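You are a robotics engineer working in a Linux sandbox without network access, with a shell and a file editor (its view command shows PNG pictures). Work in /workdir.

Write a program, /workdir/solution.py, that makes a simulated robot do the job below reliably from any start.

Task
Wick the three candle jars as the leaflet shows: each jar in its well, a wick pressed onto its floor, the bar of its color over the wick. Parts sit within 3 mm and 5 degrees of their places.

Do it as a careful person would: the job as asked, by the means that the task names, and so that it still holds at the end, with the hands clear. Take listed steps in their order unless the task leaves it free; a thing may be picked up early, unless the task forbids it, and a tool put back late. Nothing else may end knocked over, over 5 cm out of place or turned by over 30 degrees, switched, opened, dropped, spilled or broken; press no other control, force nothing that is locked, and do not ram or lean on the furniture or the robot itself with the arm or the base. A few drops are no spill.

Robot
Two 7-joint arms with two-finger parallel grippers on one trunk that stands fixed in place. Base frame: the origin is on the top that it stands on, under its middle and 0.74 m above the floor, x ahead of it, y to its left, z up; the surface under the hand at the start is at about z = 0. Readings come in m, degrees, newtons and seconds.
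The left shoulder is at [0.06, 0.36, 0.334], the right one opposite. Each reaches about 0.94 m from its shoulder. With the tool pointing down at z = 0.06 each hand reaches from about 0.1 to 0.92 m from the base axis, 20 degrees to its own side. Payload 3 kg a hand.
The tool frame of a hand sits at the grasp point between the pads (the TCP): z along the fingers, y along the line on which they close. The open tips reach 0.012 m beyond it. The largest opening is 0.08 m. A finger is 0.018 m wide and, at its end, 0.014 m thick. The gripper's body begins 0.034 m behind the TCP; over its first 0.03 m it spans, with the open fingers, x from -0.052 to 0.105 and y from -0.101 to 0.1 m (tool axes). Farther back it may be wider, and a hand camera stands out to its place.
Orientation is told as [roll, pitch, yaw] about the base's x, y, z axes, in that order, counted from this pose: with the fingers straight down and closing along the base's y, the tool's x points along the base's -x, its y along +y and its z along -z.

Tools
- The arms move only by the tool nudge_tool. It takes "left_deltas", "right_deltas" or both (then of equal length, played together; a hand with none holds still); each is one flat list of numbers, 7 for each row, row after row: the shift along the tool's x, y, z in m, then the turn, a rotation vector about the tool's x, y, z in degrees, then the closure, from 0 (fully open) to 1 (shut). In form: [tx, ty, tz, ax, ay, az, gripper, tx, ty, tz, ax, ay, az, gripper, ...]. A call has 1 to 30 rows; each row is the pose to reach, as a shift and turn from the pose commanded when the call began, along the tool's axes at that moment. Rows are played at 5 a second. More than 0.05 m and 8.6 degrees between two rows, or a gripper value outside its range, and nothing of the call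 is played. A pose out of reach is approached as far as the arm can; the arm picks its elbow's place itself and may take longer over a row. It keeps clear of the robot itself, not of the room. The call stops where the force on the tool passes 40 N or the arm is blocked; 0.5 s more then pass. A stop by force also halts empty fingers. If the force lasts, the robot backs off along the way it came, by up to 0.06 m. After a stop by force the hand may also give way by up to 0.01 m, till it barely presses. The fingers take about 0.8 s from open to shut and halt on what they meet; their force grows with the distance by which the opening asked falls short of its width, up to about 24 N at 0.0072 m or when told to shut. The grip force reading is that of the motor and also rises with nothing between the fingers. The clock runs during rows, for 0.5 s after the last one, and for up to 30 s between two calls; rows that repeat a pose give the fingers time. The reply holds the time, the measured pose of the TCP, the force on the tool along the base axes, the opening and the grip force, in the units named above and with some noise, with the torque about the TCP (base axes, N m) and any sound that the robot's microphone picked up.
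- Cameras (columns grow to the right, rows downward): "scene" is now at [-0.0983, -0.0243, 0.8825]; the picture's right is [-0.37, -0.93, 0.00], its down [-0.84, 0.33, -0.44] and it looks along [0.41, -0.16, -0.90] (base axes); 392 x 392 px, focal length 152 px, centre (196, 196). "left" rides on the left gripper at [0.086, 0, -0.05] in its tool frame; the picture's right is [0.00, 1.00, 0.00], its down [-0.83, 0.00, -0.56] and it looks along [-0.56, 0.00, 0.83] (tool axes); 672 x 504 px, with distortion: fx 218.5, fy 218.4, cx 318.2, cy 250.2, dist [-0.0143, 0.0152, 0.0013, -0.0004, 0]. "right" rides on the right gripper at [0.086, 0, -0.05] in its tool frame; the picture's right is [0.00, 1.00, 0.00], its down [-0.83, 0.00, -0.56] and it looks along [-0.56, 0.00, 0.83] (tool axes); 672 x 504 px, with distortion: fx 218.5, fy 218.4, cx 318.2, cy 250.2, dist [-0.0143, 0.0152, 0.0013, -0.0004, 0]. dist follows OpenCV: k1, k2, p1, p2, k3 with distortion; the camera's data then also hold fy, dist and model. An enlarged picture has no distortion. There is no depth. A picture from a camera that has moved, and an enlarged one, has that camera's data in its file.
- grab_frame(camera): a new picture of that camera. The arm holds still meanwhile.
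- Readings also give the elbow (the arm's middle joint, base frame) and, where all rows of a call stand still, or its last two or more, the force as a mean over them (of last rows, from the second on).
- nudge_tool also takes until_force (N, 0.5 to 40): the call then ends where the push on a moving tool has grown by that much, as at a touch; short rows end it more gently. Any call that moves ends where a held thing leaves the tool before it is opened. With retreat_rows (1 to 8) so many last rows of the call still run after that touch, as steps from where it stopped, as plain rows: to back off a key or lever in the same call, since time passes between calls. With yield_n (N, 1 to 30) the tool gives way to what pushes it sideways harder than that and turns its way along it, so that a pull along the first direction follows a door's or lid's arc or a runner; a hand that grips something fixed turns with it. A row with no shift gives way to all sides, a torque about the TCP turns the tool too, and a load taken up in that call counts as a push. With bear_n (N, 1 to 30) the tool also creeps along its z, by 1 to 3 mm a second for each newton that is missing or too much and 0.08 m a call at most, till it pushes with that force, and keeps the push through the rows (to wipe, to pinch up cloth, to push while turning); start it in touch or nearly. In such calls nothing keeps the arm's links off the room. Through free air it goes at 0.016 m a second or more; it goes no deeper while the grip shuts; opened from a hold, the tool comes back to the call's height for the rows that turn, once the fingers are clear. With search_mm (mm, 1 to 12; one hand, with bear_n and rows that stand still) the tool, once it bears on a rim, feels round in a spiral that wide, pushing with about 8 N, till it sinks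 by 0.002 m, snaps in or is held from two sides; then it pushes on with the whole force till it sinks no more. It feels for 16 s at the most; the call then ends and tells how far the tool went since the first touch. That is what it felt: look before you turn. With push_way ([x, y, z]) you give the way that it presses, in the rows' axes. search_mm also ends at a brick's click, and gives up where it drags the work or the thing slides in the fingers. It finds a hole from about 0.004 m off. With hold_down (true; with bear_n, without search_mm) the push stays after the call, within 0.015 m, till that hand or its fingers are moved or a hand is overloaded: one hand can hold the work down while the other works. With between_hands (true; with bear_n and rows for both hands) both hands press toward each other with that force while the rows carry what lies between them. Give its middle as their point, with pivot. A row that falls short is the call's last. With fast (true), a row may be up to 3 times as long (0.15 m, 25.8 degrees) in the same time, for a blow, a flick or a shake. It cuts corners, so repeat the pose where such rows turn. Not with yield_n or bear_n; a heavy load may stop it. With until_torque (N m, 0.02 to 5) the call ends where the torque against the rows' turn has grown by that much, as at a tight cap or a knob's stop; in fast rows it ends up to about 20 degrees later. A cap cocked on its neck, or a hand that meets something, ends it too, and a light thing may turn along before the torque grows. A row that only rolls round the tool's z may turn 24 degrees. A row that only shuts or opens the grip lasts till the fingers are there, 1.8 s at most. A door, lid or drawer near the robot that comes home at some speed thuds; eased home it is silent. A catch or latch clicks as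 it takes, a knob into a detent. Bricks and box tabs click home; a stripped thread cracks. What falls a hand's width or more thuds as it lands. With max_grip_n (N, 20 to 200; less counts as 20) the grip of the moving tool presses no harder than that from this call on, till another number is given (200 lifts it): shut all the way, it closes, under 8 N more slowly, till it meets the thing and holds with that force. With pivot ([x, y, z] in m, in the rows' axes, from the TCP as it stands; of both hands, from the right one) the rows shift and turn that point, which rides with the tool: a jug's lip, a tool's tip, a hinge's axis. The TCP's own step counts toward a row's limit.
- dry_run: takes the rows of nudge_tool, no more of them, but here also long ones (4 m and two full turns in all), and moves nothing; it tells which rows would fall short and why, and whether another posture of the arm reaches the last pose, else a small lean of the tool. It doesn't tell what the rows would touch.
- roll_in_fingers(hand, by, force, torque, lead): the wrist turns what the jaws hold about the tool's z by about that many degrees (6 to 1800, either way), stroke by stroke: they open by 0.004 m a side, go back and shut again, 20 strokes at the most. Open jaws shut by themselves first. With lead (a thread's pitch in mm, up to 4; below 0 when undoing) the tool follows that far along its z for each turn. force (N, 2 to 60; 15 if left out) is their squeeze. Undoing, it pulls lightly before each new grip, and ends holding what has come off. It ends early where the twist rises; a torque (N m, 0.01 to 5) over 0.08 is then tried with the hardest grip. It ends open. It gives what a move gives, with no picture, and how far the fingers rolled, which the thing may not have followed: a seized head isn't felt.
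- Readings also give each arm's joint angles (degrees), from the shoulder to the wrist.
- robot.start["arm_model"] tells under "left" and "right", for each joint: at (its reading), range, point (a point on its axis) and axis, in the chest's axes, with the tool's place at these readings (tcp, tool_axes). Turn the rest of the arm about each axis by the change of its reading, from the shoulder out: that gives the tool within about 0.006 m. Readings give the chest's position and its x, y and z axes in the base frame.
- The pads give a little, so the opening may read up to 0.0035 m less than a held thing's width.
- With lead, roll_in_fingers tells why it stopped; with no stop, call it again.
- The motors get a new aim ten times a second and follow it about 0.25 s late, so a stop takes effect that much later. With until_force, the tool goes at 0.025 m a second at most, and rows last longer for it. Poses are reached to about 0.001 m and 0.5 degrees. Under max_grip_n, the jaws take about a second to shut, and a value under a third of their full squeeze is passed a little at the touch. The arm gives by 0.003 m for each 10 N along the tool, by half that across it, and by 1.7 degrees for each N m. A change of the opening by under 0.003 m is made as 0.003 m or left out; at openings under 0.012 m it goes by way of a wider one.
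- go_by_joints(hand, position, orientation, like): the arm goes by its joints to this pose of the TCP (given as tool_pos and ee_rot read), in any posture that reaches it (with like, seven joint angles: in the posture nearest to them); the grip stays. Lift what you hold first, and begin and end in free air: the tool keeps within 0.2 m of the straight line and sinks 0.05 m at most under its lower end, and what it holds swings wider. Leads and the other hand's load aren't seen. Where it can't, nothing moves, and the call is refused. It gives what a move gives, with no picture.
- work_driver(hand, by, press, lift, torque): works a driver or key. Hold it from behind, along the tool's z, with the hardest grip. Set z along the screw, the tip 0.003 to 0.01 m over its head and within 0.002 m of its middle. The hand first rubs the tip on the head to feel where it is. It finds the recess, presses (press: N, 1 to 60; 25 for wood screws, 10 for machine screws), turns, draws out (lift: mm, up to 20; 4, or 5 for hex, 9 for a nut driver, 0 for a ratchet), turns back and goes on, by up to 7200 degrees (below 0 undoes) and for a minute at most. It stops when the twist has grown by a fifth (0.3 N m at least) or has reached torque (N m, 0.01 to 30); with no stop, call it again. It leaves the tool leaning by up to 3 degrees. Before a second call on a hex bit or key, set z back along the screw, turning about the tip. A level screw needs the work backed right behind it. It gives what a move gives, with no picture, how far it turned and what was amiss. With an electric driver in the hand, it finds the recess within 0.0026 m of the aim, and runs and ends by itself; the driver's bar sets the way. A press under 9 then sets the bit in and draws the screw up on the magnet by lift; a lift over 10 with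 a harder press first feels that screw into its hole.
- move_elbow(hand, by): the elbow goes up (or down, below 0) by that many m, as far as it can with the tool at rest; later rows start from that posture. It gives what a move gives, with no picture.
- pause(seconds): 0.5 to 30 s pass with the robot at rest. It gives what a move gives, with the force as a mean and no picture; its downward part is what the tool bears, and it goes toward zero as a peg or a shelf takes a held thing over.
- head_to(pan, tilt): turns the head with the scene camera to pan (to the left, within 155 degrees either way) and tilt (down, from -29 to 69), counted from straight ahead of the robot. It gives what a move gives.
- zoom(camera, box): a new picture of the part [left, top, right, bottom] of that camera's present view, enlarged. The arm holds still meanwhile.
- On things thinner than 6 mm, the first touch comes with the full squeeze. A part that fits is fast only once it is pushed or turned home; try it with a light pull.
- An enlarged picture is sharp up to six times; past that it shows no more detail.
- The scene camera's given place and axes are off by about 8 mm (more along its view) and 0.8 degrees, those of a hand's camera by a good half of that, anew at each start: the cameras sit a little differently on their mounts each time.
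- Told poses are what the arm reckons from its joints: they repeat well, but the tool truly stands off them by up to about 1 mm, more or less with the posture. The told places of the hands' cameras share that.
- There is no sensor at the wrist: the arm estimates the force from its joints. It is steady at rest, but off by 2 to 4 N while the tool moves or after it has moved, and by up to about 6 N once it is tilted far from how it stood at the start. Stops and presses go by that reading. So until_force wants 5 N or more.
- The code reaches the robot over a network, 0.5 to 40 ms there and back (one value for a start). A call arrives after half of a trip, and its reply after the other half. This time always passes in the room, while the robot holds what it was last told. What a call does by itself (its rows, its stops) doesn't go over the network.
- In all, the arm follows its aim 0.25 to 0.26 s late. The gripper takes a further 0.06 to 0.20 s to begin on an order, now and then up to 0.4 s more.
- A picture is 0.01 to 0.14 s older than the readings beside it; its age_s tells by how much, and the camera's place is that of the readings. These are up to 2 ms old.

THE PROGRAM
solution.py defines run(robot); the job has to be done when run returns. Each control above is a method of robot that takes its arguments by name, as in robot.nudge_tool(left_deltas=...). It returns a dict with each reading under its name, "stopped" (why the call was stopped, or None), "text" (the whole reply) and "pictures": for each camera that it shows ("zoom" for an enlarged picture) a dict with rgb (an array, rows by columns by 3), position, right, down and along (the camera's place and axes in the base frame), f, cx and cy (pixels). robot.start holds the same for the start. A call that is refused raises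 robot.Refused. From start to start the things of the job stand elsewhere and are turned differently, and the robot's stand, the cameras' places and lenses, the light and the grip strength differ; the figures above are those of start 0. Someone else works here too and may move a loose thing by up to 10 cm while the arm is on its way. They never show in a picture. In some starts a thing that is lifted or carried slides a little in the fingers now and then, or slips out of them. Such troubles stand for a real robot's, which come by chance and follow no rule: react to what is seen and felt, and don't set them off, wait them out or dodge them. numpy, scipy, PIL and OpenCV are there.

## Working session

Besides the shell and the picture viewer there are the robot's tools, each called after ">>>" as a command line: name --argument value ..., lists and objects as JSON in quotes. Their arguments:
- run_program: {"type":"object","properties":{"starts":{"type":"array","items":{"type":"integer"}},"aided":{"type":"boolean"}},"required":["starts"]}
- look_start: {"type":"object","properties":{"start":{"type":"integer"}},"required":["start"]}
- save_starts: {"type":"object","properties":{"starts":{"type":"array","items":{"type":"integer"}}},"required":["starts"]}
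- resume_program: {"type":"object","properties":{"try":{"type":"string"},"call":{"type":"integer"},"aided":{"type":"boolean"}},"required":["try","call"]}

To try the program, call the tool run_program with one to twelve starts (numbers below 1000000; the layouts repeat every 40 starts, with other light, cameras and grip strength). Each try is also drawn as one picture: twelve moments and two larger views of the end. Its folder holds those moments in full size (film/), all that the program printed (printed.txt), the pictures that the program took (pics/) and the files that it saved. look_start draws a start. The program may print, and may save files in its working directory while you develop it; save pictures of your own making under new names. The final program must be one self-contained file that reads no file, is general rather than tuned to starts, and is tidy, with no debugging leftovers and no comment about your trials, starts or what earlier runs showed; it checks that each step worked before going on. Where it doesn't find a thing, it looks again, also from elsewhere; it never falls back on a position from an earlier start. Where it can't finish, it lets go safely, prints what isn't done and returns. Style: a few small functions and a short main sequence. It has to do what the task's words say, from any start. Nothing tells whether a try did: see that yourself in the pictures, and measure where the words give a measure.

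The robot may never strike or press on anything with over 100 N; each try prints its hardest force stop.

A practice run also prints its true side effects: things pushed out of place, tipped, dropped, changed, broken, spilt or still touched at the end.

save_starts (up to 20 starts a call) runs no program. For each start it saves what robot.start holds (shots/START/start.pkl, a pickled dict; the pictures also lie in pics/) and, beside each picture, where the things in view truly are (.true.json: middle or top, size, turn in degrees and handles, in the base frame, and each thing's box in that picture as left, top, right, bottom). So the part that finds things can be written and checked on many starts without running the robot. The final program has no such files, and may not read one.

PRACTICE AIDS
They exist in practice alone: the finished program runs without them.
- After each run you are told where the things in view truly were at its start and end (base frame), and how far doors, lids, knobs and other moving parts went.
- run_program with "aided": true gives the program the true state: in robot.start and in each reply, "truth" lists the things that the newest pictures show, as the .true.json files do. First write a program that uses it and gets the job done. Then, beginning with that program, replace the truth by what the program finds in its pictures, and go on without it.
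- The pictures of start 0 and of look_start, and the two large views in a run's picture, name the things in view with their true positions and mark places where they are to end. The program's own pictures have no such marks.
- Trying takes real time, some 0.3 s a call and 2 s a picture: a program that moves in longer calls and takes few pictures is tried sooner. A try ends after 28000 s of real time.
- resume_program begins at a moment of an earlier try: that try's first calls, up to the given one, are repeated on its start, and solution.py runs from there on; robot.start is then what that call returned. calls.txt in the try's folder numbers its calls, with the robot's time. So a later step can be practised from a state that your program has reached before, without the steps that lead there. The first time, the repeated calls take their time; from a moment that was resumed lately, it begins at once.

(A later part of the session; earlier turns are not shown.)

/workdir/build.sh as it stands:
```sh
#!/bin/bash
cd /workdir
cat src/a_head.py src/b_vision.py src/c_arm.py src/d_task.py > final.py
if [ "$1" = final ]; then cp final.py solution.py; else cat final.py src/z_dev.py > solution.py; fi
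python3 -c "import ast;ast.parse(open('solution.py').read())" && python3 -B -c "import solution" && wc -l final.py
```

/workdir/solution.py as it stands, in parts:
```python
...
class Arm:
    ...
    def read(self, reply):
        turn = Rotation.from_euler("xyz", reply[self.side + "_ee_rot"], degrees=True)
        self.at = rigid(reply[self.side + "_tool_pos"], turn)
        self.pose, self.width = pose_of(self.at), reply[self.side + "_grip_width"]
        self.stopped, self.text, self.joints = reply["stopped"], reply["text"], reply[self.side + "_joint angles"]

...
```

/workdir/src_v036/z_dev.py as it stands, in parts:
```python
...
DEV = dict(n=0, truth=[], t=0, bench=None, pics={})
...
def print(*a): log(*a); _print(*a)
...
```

>>> run_program --starts '[2047]' --aided true

```text
start 2047: the program ran to its end; ended at 134 s after 117 calls; force stops 0; side effects: none; picture: runs/052_start2047/film.png
truly, at the start (base frame, m): orange candle jar middle [0.248, -0.099, 0.023], turned -118.0 degrees; orange centering bar middle [0.48, -0.232, 0.008], turned -112.0 degrees; green candle jar middle [0.158, 0.034, 0.029], turned -87.0 degrees; green centering bar middle [0.378, -0.555, 0.008], turned 167.0 degrees; blue candle jar middle [0.025, -0.166, 0.035], turned -77.0 degrees; blue centering bar middle [0.358, -0.157, 0.008], turned 88.0 degrees; wick middle [0.537, -0.446, 0.052], turned -18.0 degrees; wick middle [0.589, -0.463, 0.052], turned -18.0 degrees; wick middle [0.642, -0.48, 0.052], turned -18.0 degrees; leaflet middle [0.493, 0.038, 0.133], turned -31.0 degrees; wick holder middle [0.589, -0.463, 0.007], turned -18.0 degrees
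truly, at the end (base frame, m): orange candle jar middle [0.238, -0.221, 0.033], turned -118.0 degrees; orange centering bar middle [0.48, -0.232, 0.008], turned -112.0 degrees; green candle jar middle [0.302, -0.285, 0.039], turned -147.0 degrees; green centering bar middle [0.378, -0.555, 0.008], turned 167.0 degrees; blue candle jar middle [0.371, -0.354, 0.045], turned -152.0 degrees; blue centering bar middle [0.358, -0.157, 0.008], turned 88.0 degrees; wick middle [0.537, -0.446, 0.052], turned -18.0 degrees; wick middle [0.589, -0.463, 0.052], turned -18.0 degrees; wick middle [0.642, -0.48, 0.052], turned -18.0 degrees; wick holder middle [0.589, -0.463, 0.007], turned -18.0 degrees; leaflet middle [0.493, 0.038, 0.133], turned -31.0 degrees
All three jars are wicked.
```

```bash
cd /workdir && grep "tray shift\|seated\|HOME\|Trying" runs/052_*/log.txt | cut -c1-110; ./build.sh final; cp final.py v036.py; rm -rf src_v036; cp -r src src_v036; awk 'length>120' solution.py | wc -l; grep -c "DEV\|truth" solution.py
```

```text
[51 67s] tray shift [-0.0469 -0.1875]
[59 76s] seated, off mm [-0.1 -0.2 -0.3]
[62 78s] tray shift [-0.2812 -0.0469]
[63 78s] HOME green jar off mm [-0.1 -0.2  0.   0. ] score 0.89 e[-0.8 -0.5 -0.5]
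[79 94s] tray shift [0. 0.]
[86 102s] seated, off mm [-0.   0.5  0.4]
[89 104s] tray shift [ 0.     -0.1406]
[90 104s] HOME orange jar off mm [ 0.3 -0.2  0.   0. ] score 0.88 e[-0.2 -1.  -0.5]
[105 123s] tray shift [0. 0.]
[112 131s] seated, off mm [ 0.5 -0.3  0. ]
[115 133s] tray shift [-0.1875  0.    ]
[116 133s] HOME blue jar off mm [ 0.1 -0.3  0.   0. ] score 0.92 e[-1.  -0.2 -0.5]
1275 final.py
0
0
```

>>> run_program --starts '[5007,5029,5037,5001,5012,5023,5032,5010,5019,5025,5034,5003]'

```text
start 5007: the program ran to its end; ended at 315 s after 279 calls; force stops 0; side effects: none; picture: runs/053_start5007/film.png
truly, at the start (base frame, m): orange candle jar middle [0.248, -0.099, 0.023], turned -118.0 degrees; orange centering bar middle [0.48, -0.232, 0.008], turned -112.0 degrees; green candle jar middle [0.158, 0.034, 0.029], turned -87.0 degrees; green centering bar middle [0.378, -0.555, 0.008], turned 167.0 degrees; blue candle jar middle [0.025, -0.166, 0.035], turned -77.0 degrees; blue centering bar middle [0.358, -0.157, 0.008], turned 88.0 degrees; wick middle [0.537, -0.446, 0.052], turned -18.0 degrees; wick middle [0.589, -0.463, 0.052], turned -18.0 degrees; wick middle [0.642, -0.48, 0.052], turned -18.0 degrees; leaflet middle [0.493, 0.038, 0.133], turned -31.0 degrees; wick holder middle [0.589, -0.463, 0.007], turned -18.0 degrees
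truly, at the end (base frame, m): orange candle jar middle [0.238, -0.221, 0.033], turned -119.0 degrees; orange centering bar middle [0.239, -0.222, 0.057], turned -45.0 degrees; green candle jar middle [0.302, -0.285, 0.039], turned -147.0 degrees; green centering bar middle [0.302, -0.286, 0.069], turned -45.0 degrees; blue candle jar middle [0.371, -0.354, 0.045], turned -92.0 degrees; blue centering bar middle [0.371, -0.354, 0.081], turned 135.0 degrees; wick middle [0.371, -0.354, 0.063], turned -3.0 degrees; wick middle [0.238, -0.221, 0.063], turned 41.0 degrees; wick middle [0.302, -0.285, 0.063], turned 11.0 degrees; wick holder middle [0.589, -0.463, 0.007], turned -18.0 degrees; leaflet middle [0.493, 0.038, 0.133], turned -31.0 degrees
All three jars are wicked.

start 5029: the program ran to its end; ended at 331 s after 287 calls; force stops 0; side effects: none; picture: runs/053_start5029/film.png
truly, at the start (base frame, m): orange candle jar middle [0.332, -0.153, 0.023], turned -84.0 degrees; orange centering bar middle [0.634, -0.609, 0.008], turned 155.0 degrees; green candle jar middle [0.217, -0.036, 0.029], turned -33.0 degrees; green centering bar middle [0.415, -0.263, 0.008], turned 1.0 degrees; blue candle jar middle [0.039, -0.159, 0.035], turned 147.0 degrees; blue centering bar middle [0.715, -0.29, 0.008], turned 95.0 degrees; wick middle [0.524, -0.392, 0.052], turned -19.0 degrees; wick middle [0.576, -0.41, 0.052], turned -19.0 degrees; wick middle [0.627, -0.428, 0.052], turned -19.0 degrees; leaflet middle [0.559, -0.032, 0.133], turned -50.0 degrees; wick holder middle [0.576, -0.41, 0.007], turned -19.0 degrees
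truly, at the end (base frame, m): orange candle jar middle [0.238, -0.221, 0.033], turned -69.0 degrees; orange centering bar middle [0.238, -0.22, 0.057], turned 135.0 degrees; green candle jar middle [0.302, -0.285, 0.039], turned -78.0 degrees; green centering bar middle [0.302, -0.285, 0.069], turned -45.0 degrees; blue candle jar middle [0.37, -0.354, 0.045], turned 128.0 degrees; blue centering bar middle [0.371, -0.353, 0.081], turned 135.0 degrees; wick middle [0.37, -0.354, 0.063], turned -18.0 degrees; wick middle [0.238, -0.221, 0.063], turned 27.0 degrees; wick middle [0.302, -0.285, 0.063], turned -4.0 degrees; wick holder middle [0.576, -0.41, 0.007], turned -19.0 degrees; leaflet middle [0.559, -0.032, 0.133], turned -50.0 degrees
All three jars are wicked.

start 5037: the program ran to its end; ended at 308 s after 268 calls; force stops 0; side effects: none; picture: runs/053_start5037/film.png
truly, at the start (base frame, m): orange candle jar middle [0.098, -0.174, 0.023], turned -91.0 degrees; orange centering bar middle [0.617, -0.278, 0.008], turned -60.0 degrees; green candle jar middle [0.242, -0.032, 0.029], turned 77.0 degrees; green centering bar middle [0.715, -0.383, 0.008], turned 142.0 degrees; blue candle jar middle [0.309, -0.12, 0.035], turned 116.0 degrees; blue centering bar middle [0.39, -0.172, 0.008], turned 81.0 degrees; wick middle [0.399, -0.491, 0.052], turned -23.0 degrees; wick middle [0.449, -0.512, 0.052], turned -23.0 degrees; wick middle [0.5, -0.533, 0.052], turned -23.0 degrees; leaflet middle [0.501, 0.02, 0.133], turned -25.0 degrees; wick holder middle [0.449, -0.512, 0.007], turned -23.0 degrees
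truly, at the end (base frame, m): orange candle jar middle [0.238, -0.221, 0.033], turned -105.0 degrees; orange centering bar middle [0.238, -0.221, 0.057], turned -45.0 degrees; green candle jar middle [0.302, -0.285, 0.039], turned 62.0 degrees; green centering bar middle [0.302, -0.285, 0.069], turned 135.0 degrees; blue candle jar middle [0.371, -0.353, 0.045], turned 82.0 degrees; blue centering bar middle [0.371, -0.354, 0.081], turned 135.0 degrees; wick middle [0.371, -0.353, 0.063], turned -8.0 degrees; wick middle [0.238, -0.221, 0.063], turned 37.0 degrees; wick middle [0.302, -0.285, 0.063], turned 8.0 degrees; wick holder middle [0.449, -0.512, 0.007], turned -23.0 degrees; leaflet middle [0.501, 0.02, 0.133], turned -25.0 degrees
All three jars are wicked.

start 5001: the program ran to its end; ended at 382 s after 328 calls; force stops 0; side effects: none; picture: runs/053_start5001/film.png
truly, at the start (base frame, m): orange candle jar middle [0.575, 0.502, 0.023], turned 41.0 degrees; orange centering bar middle [0.294, -0.146, 0.008], turned -115.0 degrees; green candle jar middle [0.48, 0.393, 0.029], turned -44.0 degrees; green centering bar middle [0.053, 0.144, 0.008], turned -128.0 degrees; blue candle jar middle [0.391, 0.46, 0.035], turned 77.0 degrees; blue centering bar middle [0.256, 0.09, 0.008], turned -49.0 degrees; leaflet middle [0.589, 0.074, 0.133], turned -128.0 degrees
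truly, at the end (base frame, m): orange candle jar middle [0.344, 0.327, 0.033], turned 12.0 degrees; green candle jar middle [0.282, 0.264, 0.039], turned -74.0 degrees; blue candle jar middle [0.212, 0.195, 0.045], turned 2.0 degrees; blue centering bar middle [0.212, 0.195, 0.081], turned -136.0 degrees; wick middle [0.212, 0.195, 0.063], turned -87.0 degrees; wick holder middle [0.161, -0.032, 0.007], turned -117.0 degrees; leaflet middle [0.589, 0.074, 0.133], turned -128.0 degrees
All three jars are wicked.

start 5012: the program ran to its end; ended at 485 s after 360 calls; force stops 0; side effects: none; picture: runs/053_start5012/film.png
truly, at the start (base frame, m): orange candle jar middle [0.513, 0.329, 0.023], turned -156.0 degrees; orange centering bar middle [0.312, 0.064, 0.008], turned 29.0 degrees; green candle jar middle [0.415, 0.253, 0.029], turned -46.0 degrees; green centering bar middle [0.047, 0.174, 0.008], turned 147.0 degrees; blue candle jar middle [0.403, 0.443, 0.035], turned -74.0 degrees; blue centering bar middle [0.373, 0.179, 0.008], turned -26.0 degrees; leaflet middle [0.598, 0.102, 0.133], turned -147.0 degrees; wick holder middle [0.181, -0.005, 0.007], turned -145.0 degrees
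truly, at the end (base frame, m): orange candle jar middle [0.345, 0.327, 0.033], turned -141.0 degrees; orange centering bar middle [0.345, 0.327, 0.057], turned 45.0 degrees; green candle jar middle [0.281, 0.264, 0.039], turned -61.0 degrees; green centering bar middle [0.281, 0.264, 0.069], turned 45.0 degrees; blue candle jar middle [0.212, 0.195, 0.045], turned -138.0 degrees; blue centering bar middle [0.212, 0.195, 0.081], turned -135.0 degrees; wick middle [0.212, 0.195, 0.063], turned -115.0 degrees; wick holder middle [0.181, -0.005, 0.007], turned -145.0 degrees; leaflet middle [0.598, 0.102, 0.133], turned -147.0 degrees
All three jars are wicked.

start 5023: the program ran to its end; ended at 318 s after 292 calls; force stops 0; side effects: none; picture: runs/053_start5023/film.png
truly, at the start (base frame, m): orange candle jar middle [0.326, 0.444, 0.023], turned -34.0 degrees; orange centering bar middle [0.086, 0.154, 0.008], turned -121.0 degrees; green candle jar middle [0.498, 0.39, 0.029], turned -138.0 degrees; green centering bar middle [0.242, -0.15, 0.008], turned 34.0 degrees; blue candle jar middle [0.476, 0.243, 0.035], turned 138.0 degrees; blue centering bar middle [0.378, 0.106, 0.008], turned 54.0 degrees; leaflet middle [0.616, 0.102, 0.133], turned -126.0 degrees
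truly, at the end (base frame, m): orange candle jar middle [0.344, 0.328, 0.033], turned -94.0 degrees; orange centering bar middle [0.344, 0.328, 0.057], turned -135.0 degrees; green candle jar middle [0.281, 0.264, 0.039], turned -168.0 degrees; green centering bar middle [0.28, 0.263, 0.069], turned 45.0 degrees; blue candle jar middle [0.212, 0.195, 0.045], turned 93.0 degrees; blue centering bar middle [0.212, 0.195, 0.081], turned 45.0 degrees; wick middle [0.212, 0.195, 0.063], turned 174.0 degrees; wick holder middle [0.205, 0.081, 0.007], turned -170.0 degrees; leaflet middle [0.616, 0.102, 0.133], turned -126.0 degrees
All three jars are wicked.

start 5032: the program ran to its end; ended at 312 s after 282 calls; force stops 0; side effects: none; picture: runs/053_start5032/film.png
truly, at the start (base frame, m): orange candle jar middle [0.309, -0.118, 0.023], turned 144.0 degrees; orange centering bar middle [0.587, -0.64, 0.008], turned 32.0 degrees; green candle jar middle [0.104, 0.078, 0.029], turned -53.0 degrees; green centering bar middle [0.514, -0.324, 0.008], turned 116.0 degrees; blue candle jar middle [0.025, -0.197, 0.035], turned -141.0 degrees; blue centering bar middle [0.685, -0.387, 0.008], turned -84.0 degrees; wick middle [0.487, -0.464, 0.052], turned -54.0 degrees; wick middle [0.519, -0.509, 0.052], turned -54.0 degrees; wick middle [0.551, -0.553, 0.052], turned -54.0 degrees; leaflet middle [0.538, 0.005, 0.133], turned -28.0 degrees; wick holder middle [0.519, -0.509, 0.007], turned -54.0 degrees
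truly, at the end (base frame, m): orange candle jar middle [0.238, -0.221, 0.033], turned 160.0 degrees; orange centering bar middle [0.238, -0.221, 0.057], turned 135.0 degrees; green candle jar middle [0.301, -0.284, 0.039], turned -53.0 degrees; green centering bar middle [0.302, -0.285, 0.069], turned 135.0 degrees; blue candle jar middle [0.371, -0.354, 0.045], turned 159.0 degrees; blue centering bar middle [0.371, -0.353, 0.081], turned -45.0 degrees; wick middle [0.371, -0.354, 0.063], turned -39.0 degrees; wick middle [0.238, -0.221, 0.063], turned 6.0 degrees; wick middle [0.301, -0.284, 0.063], turned -24.0 degrees; wick holder middle [0.519, -0.509, 0.007], turned -54.0 degrees; leaflet middle [0.538, 0.005, 0.133], turned -28.0 degrees
All three jars are wicked.

start 5010: the program ran to its end; ended at 327 s after 284 calls; force stops 0; side effects: none; picture: runs/053_start5010/film.png
truly, at the start (base frame, m): orange candle jar middle [0.338, -0.114, 0.023], turned 15.0 degrees; orange centering bar middle [0.547, -0.328, 0.008], turned 62.0 degrees; green candle jar middle [0.257, 0.077, 0.029], turned -177.0 degrees; green centering bar middle [0.697, -0.562, 0.008], turned 100.0 degrees; blue candle jar middle [0.378, -0.207, 0.035], turned -44.0 degrees; blue centering bar middle [0.366, -0.504, 0.008], turned 25.0 degrees; wick middle [0.543, -0.449, 0.052], turned -74.0 degrees; wick middle [0.558, -0.501, 0.052], turned -74.0 degrees; wick middle [0.573, -0.554, 0.052], turned -74.0 degrees; leaflet middle [0.569, -0.064, 0.133], turned -29.0 degrees; wick holder middle [0.558, -0.501, 0.007], turned -74.0 degrees
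truly, at the end (base frame, m): orange candle jar middle [0.238, -0.222, 0.033], turned 15.0 degrees; orange centering bar middle [0.239, -0.221, 0.057], turned 135.0 degrees; green candle jar middle [0.302, -0.285, 0.039], turned 122.0 degrees; green centering bar middle [0.302, -0.285, 0.069], turned 135.0 degrees; blue candle jar middle [0.371, -0.354, 0.045], turned -75.0 degrees; blue centering bar middle [0.37, -0.353, 0.081], turned 135.0 degrees; wick middle [0.371, -0.354, 0.063], turned -60.0 degrees; wick middle [0.238, -0.222, 0.063], turned -15.0 degrees; wick middle [0.302, -0.285, 0.063], turned -45.0 degrees; wick holder middle [0.558, -0.501, 0.007], turned -74.0 degrees; leaflet middle [0.569, -0.064, 0.133], turned -29.0 degrees
All three jars are wicked.

start 5019: the program ran to its end; ended at 299 s after 266 calls; force stops 0; side effects: none; picture: runs/053_start5019/film.png
truly, at the start (base frame, m): orange candle jar middle [0.211, -0.044, 0.023], turned 57.0 degrees; orange centering bar middle [0.461, -0.233, 0.008], turned 81.0 degrees; green candle jar middle [0.39, -0.161, 0.029], turned 119.0 degrees; green centering bar middle [0.743, -0.337, 0.008], turned -12.0 degrees; blue candle jar middle [0.163, -0.137, 0.035], turned 10.0 degrees; blue centering bar middle [0.585, -0.577, 0.008], turned 141.0 degrees; wick middle [0.514, -0.369, 0.052], turned -16.0 degrees; wick middle [0.567, -0.384, 0.052], turned -16.0 degrees; wick middle [0.62, -0.4, 0.052], turned -16.0 degrees; leaflet middle [0.588, -0.051, 0.133], turned -34.0 degrees; wick holder middle [0.567, -0.384, 0.007], turned -16.0 degrees
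truly, at the end (base frame, m): orange candle jar middle [0.238, -0.221, 0.033], turned 87.0 degrees; orange centering bar middle [0.239, -0.221, 0.057], turned 134.0 degrees; green candle jar middle [0.302, -0.285, 0.039], turned 103.0 degrees; green centering bar middle [0.302, -0.285, 0.069], turned 135.0 degrees; blue candle jar middle [0.37, -0.353, 0.045], turned -50.0 degrees; blue centering bar middle [0.37, -0.352, 0.081], turned 137.0 degrees; wick middle [0.37, -0.353, 0.063], turned -16.0 degrees; wick middle [0.238, -0.221, 0.063], turned 29.0 degrees; wick middle [0.302, -0.285, 0.063], turned -1.0 degrees; wick holder middle [0.567, -0.384, 0.007], turned -16.0 degrees; leaflet middle [0.588, -0.051, 0.133], turned -34.0 degrees
All three jars are wicked.

start 5025: the program ran to its end; ended at 327 s after 292 calls; force stops 0; side effects: none; picture: runs/053_start5025/film.png
truly, at the start (base frame, m): orange candle jar middle [0.152, -0.086, 0.023], turned -19.0 degrees; orange centering bar middle [0.348, -0.169, 0.008], turned 23.0 degrees; green candle jar middle [0.281, -0.053, 0.029], turned -97.0 degrees; green centering bar middle [0.454, -0.281, 0.008], turned 23.0 degrees; blue candle jar middle [0.154, 0.038, 0.035], turned -42.0 degrees; blue centering bar middle [0.422, -0.207, 0.008], turned 134.0 degrees; wick middle [0.501, -0.459, 0.052], turned -56.0 degrees; wick middle [0.532, -0.505, 0.052], turned -56.0 degrees; wick middle [0.563, -0.55, 0.052], turned -56.0 degrees; leaflet middle [0.604, -0.119, 0.133], turned -36.0 degrees; wick holder middle [0.532, -0.505, 0.007], turned -56.0 degrees
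truly, at the end (base frame, m): orange candle jar middle [0.238, -0.221, 0.033], turned 71.0 degrees; orange centering bar middle [0.238, -0.221, 0.057], turned 135.0 degrees; green candle jar middle [0.302, -0.285, 0.039], turned -128.0 degrees; green centering bar middle [0.302, -0.285, 0.069], turned -45.0 degrees; blue candle jar middle [0.371, -0.353, 0.045], turned -117.0 degrees; blue centering bar middle [0.37, -0.353, 0.081], turned 135.0 degrees; wick middle [0.371, -0.353, 0.063], turned -40.0 degrees; wick middle [0.238, -0.221, 0.063], turned 5.0 degrees; wick middle [0.302, -0.285, 0.063], turned -25.0 degrees; wick holder middle [0.532, -0.505, 0.007], turned -56.0 degrees; leaflet middle [0.604, -0.119, 0.133], turned -36.0 degrees
All three jars are wicked.

start 5034: the program ran to its end; ended at 350 s after 302 calls; force stops 0; side effects: none; picture: runs/053_start5034/film.png
truly, at the start (base frame, m): orange candle jar middle [0.46, 0.496, 0.023], turned -9.0 degrees; orange centering bar middle [0.36, -0.202, 0.008], turned -84.0 degrees; green candle jar middle [0.547, 0.399, 0.029], turned -78.0 degrees; green centering bar middle [0.076, -0.101, 0.008], turned -64.0 degrees; blue candle jar middle [0.407, 0.22, 0.035], turned 103.0 degrees; blue centering bar middle [0.117, -0.035, 0.008], turned 19.0 degrees; wick middle [0.291, 0.072, 0.052], turned -173.0 degrees; leaflet middle [0.558, 0.036, 0.133], turned -134.0 degrees; wick holder middle [0.237, 0.066, 0.007], turned -173.0 degrees
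truly, at the end (base frame, m): orange candle jar middle [0.345, 0.327, 0.033], turned -38.0 degrees; orange centering bar middle [0.345, 0.327, 0.057], turned 45.0 degrees; green candle jar middle [0.281, 0.264, 0.039], turned -108.0 degrees; green centering bar middle [0.28, 0.264, 0.069], turned 45.0 degrees; blue candle jar middle [0.212, 0.194, 0.045], turned 58.0 degrees; blue centering bar middle [0.213, 0.194, 0.081], turned 45.0 degrees; wick middle [0.281, 0.264, 0.063], turned -158.0 degrees; wick middle [0.212, 0.194, 0.063], turned -159.0 degrees; wick holder middle [0.237, 0.066, 0.007], turned -173.0 degrees; leaflet middle [0.558, 0.036, 0.133], turned -134.0 degrees
All three jars are wicked.

start 5003: the program ran to its end; ended at 312 s after 276 calls; force stops 0; side effects: none; picture: runs/053_start5003/film.png
truly, at the start (base frame, m): orange candle jar middle [0.212, 0.02, 0.023], turned -103.0 degrees; orange centering bar middle [0.685, -0.305, 0.008], turned 45.0 degrees; green candle jar middle [0.387, -0.266, 0.029], turned -71.0 degrees; green centering bar middle [0.489, -0.25, 0.008], turned -45.0 degrees; blue candle jar middle [0.278, -0.095, 0.035], turned -97.0 degrees; blue centering bar middle [0.309, -0.498, 0.008], turned 77.0 degrees; wick middle [0.557, -0.359, 0.052], turned -41.0 degrees; wick middle [0.598, -0.395, 0.052], turned -41.0 degrees; wick middle [0.64, -0.432, 0.052], turned -41.0 degrees; leaflet middle [0.564, -0.032, 0.133], turned -57.0 degrees; wick holder middle [0.598, -0.395, 0.007], turned -41.0 degrees
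truly, at the end (base frame, m): orange candle jar middle [0.239, -0.222, 0.033], turned -120.0 degrees; orange centering bar middle [0.239, -0.221, 0.057], turned 135.0 degrees; green candle jar middle [0.303, -0.284, 0.039], turned -101.0 degrees; green centering bar middle [0.302, -0.284, 0.069], turned -45.0 degrees; blue candle jar middle [0.37, -0.354, 0.045], turned -158.0 degrees; blue centering bar middle [0.37, -0.353, 0.081], turned 135.0 degrees; wick middle [0.37, -0.354, 0.063], turned -41.0 degrees; wick middle [0.239, -0.221, 0.063], turned 4.0 degrees; wick middle [0.303, -0.284, 0.063], turned -26.0 degrees; wick holder middle [0.598, -0.395, 0.007], turned -41.0 degrees; leaflet middle [0.564, -0.032, 0.133], turned -57.0 degrees
All three jars are wicked.
```

```bash
cd /workdir && cmp solution.py final.py && echo same && cat t51.py && python3 t51.py 053_start5001 053_start5012 053_start5023 053_start5034; ls
```

```text
same
import sys,glob,cv2,numpy as np
ims=[]
for r in sys.argv[1:]:
    fs=sorted(glob.glob(f'runs/{r}/pics/*_zoom.png'),key=lambda f:int(f.split('/')[-1].split('_')[0]))
    row=[]
    for f in (fs[-5],fs[-3],fs[-1],fs[-4]):
        im=cv2.imread(f); k=min(440/im.shape[1],330/im.shape[0]); im=cv2.resize(im,None,fx=k,fy=k,interpolation=cv2.INTER_AREA)
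        im=np.pad(im,((0,331-im.shape[0]),(0,441-im.shape[1]),(0,0))); cv2.putText(im,r[4:],(5,20),0,.6,(0,0,255),2); row.append(im)
    ims.append(np.hstack(row))
cv2.imwrite('v.png',np.vstack(ims))
build.sh
data.py
devlib.py
drawl.py
exp.py
feas.py
final.py
fit_tray.py
greys.pkl
kin.py
lg.sh
m_scene0.png
m_scene1.png
mont.py
old.py
pics
rec0.pkl
rec1.pkl
rl.py
runs
screws.pkl
servo.pkl
shots
slides.py
slips.py
solution.py
src
src_v015
src_v016
src_v023
src_v025
src_v030
src_v034
src_v036
start0
summ.py
summ.txt
t.py
t10.py
t11.py
t12.py
t13.py
t14.py
t15.py
t16.py
t17.py
t18.py
t19.py
t2.py
t20.py
t21.py
t22.py
t23.py
t24.py
t25.py
t26.py
t27.py
t28.py
t29.py
t3.py
t30.py
t31.py
t32.py
t33.py
t34.py
t35.py
t36.py
t37.py
t38.py
t4.py
t40.py
t41.py
t42.py
t43.py
t44.py
t45.py
t46.py
t47.py
t48.py
t49.py
t5.py
t50.py
t51.py
t52.py
t53.py
t54.py
t55.py
t56.py
t57.py
t58.py
t6.py
t7.py
t8.py
t9.py
trayall.py
trays.pkl
v.png
v035.py
v036.py
v1.png
```

View /workdir/v.png

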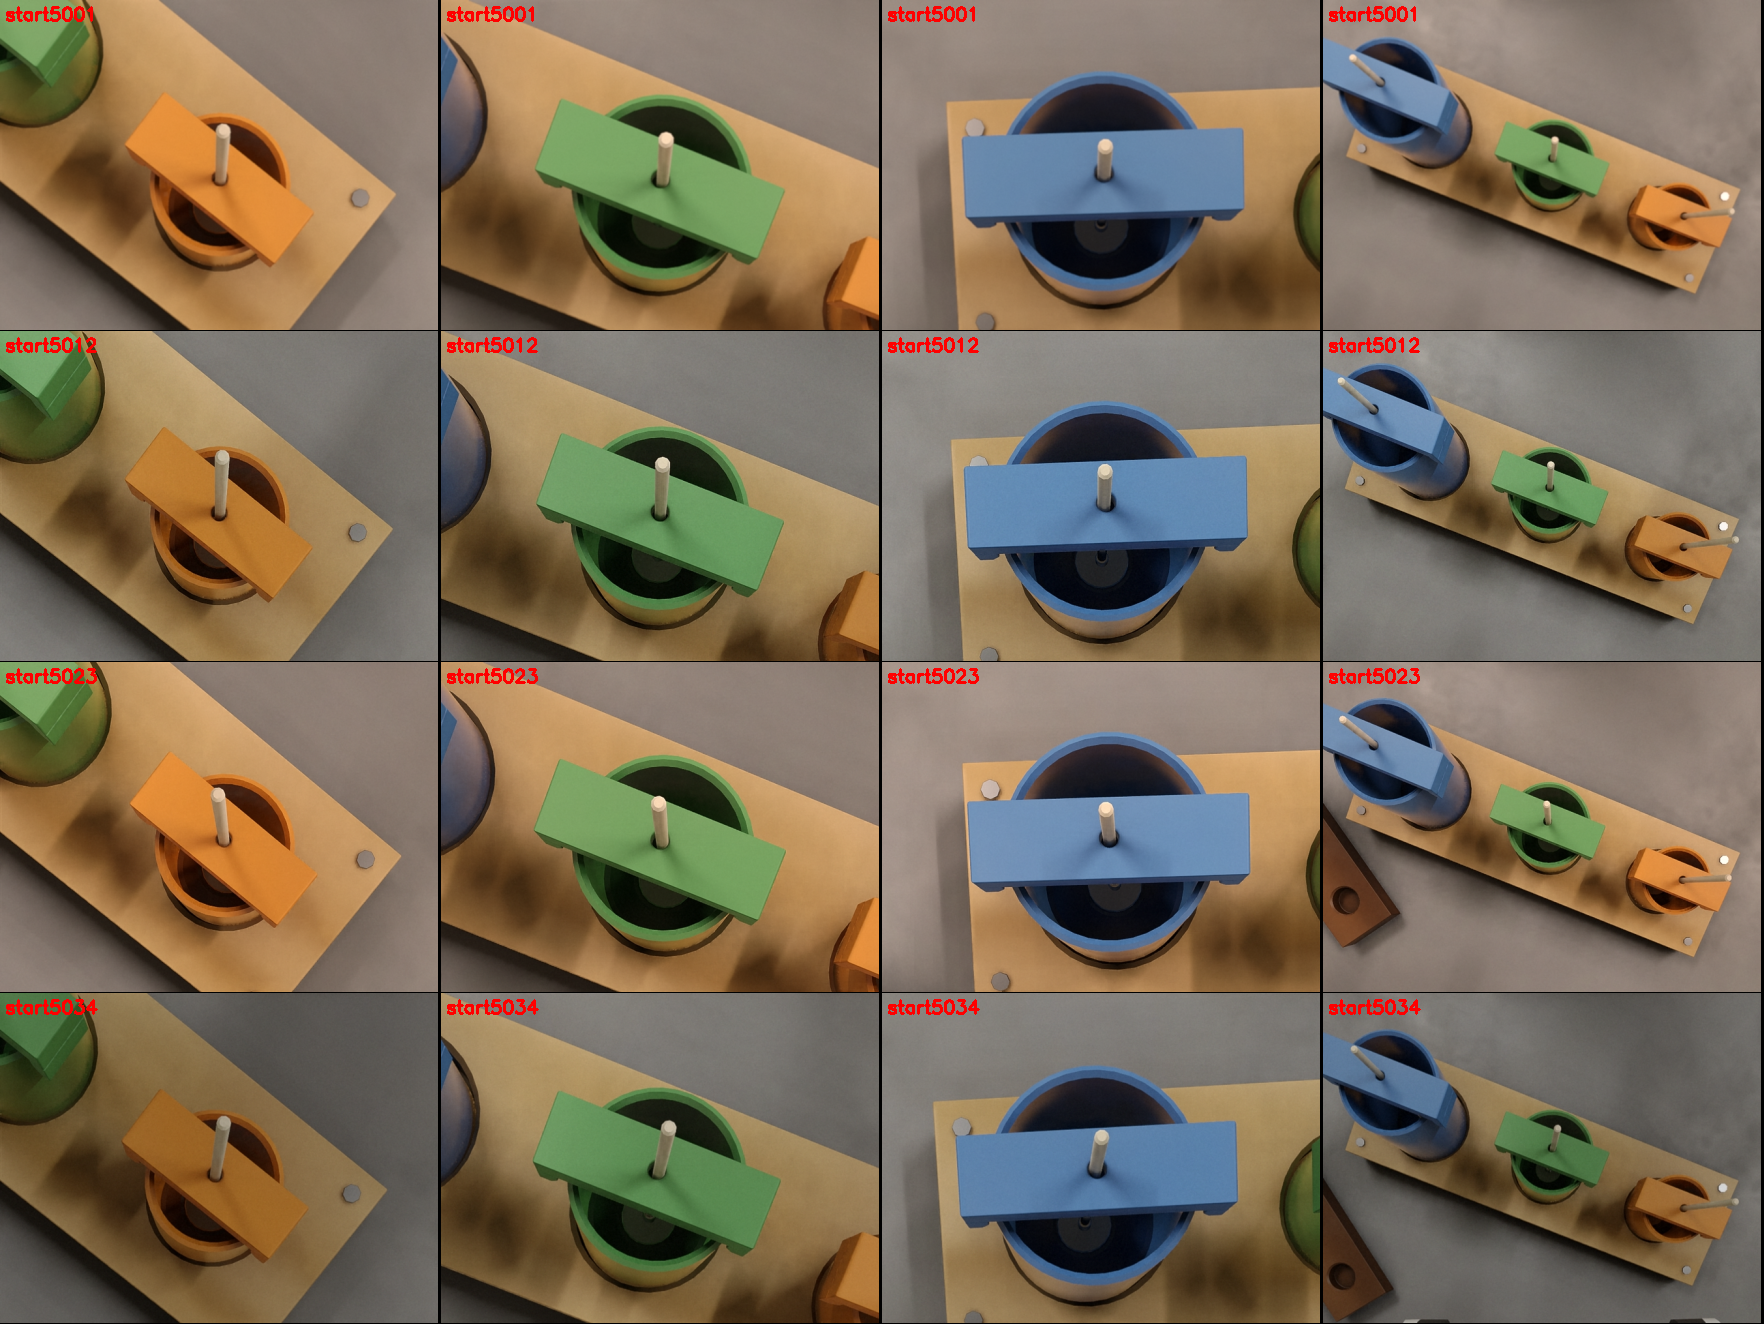

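```bash
cd /workdir && for s in 5007 5029 5037 5001 5012 5023 5032 5010 5019 5025 5034 5003; do echo "== $s"; ls runs/053_start$s; cat runs/053_start$s/printed.txt; done 2>&1 | head -150
```

```text
== 5007
calls.txt
film
film.png
pics
printed.txt
solution.py
All three jars are wicked.
== 5029
calls.txt
film
film.png
pics
printed.txt
solution.py
All three jars are wicked.
== 5037
calls.txt
film
film.png
pics
printed.txt
solution.py
All three jars are wicked.
== 5001
calls.txt
film
film.png
pics
printed.txt
solution.py
All three jars are wicked.
== 5012
calls.txt
film
film.png
pics
printed.txt
solution.py
All three jars are wicked.
== 5023
calls.txt
film
film.png
pics
printed.txt
solution.py
All three jars are wicked.
== 5032
calls.txt
film
film.png
pics
printed.txt
solution.py
All three jars are wicked.
== 5010
calls.txt
film
film.png
pics
printed.txt
solution.py
All three jars are wicked.
== 5019
calls.txt
film
film.png
pics
printed.txt
solution.py
All three jars are wicked.
== 5025
calls.txt
film
film.png
pics
printed.txt
solution.py
All three jars are wicked.
== 5034
calls.txt
film
film.png
pics
printed.txt
solution.py
All three jars are wicked.
== 5003
calls.txt
film
film.png
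pics
printed.txt
solution.py
All three jars are wicked.
```

```bash
cd /workdir && for s in 5007 5029 5037 5001 5012 5023 5032 5010 5019 5025 5034 5003; do cmp solution.py runs/053_start$s/solution.py || echo DIFF $s; done; echo "compared"; python3 -c "import ast;ast.parse(open('solution.py').read());print('parses')"; grep -nE "open\(|pickle|truth|imread|imwrite|\.json|np\.load|trial|debug|TODO|start [0-9]" solution.py; grep -nE "^(import|from) " solution.py; wc -l solution.py; tail -40 solution.py
```

```text
compared
parses
8:import contextlib
9:import copy
10:import itertools
12:import cv2
13:import numpy as np
14:from scipy import ndimage
15:from scipy.optimize import least_squares
16:from scipy.spatial.transform import Rotation
1275 solution.py
            raise Trouble(f"too many mishaps with the {part.name}")
        try:
            attempt(bench, part)
        except (Trouble, bench.robot.Refused) as trouble:
            print(f"Trying again: {trouble}.")
            recover(bench)
            find_again(bench, part)
        part.tries += 1


def check_bars(bench):
    """Look at the bars once more, and set anew any that has been turned or shifted."""
    for bar in bench.bars:
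        bench.overlook(bar.pose, 0.15)
        if not is_home(bench, bar):
            find_again(bench, bar)
    set_all(bench, bench.bars)


def give_up(bench, reason):
    """Tell what is not done, and let go safely."""
    print(f"Stopped: {reason}. Not done:", ", ".join(part.name for part in bench.parts if not part.done))
    if bench.arm:
        with contextlib.suppress(Trouble, bench.robot.Refused):
            recover(bench)


def run(robot):
    bench = Bench(robot)
    try:
        choose_arm(bench)
        learn_table(bench)
        free_hemmed_bars(bench)
        for parts in (bench.jars, bench.wicks, bench.bars):
            set_all(bench, parts)
        check_bars(bench)
    except (Trouble, robot.Refused) as trouble:
        return give_up(bench, trouble)
    bench.arm.go(raised(bench.arm.pose, 0.08))
    print("All three jars are wicked.")
```

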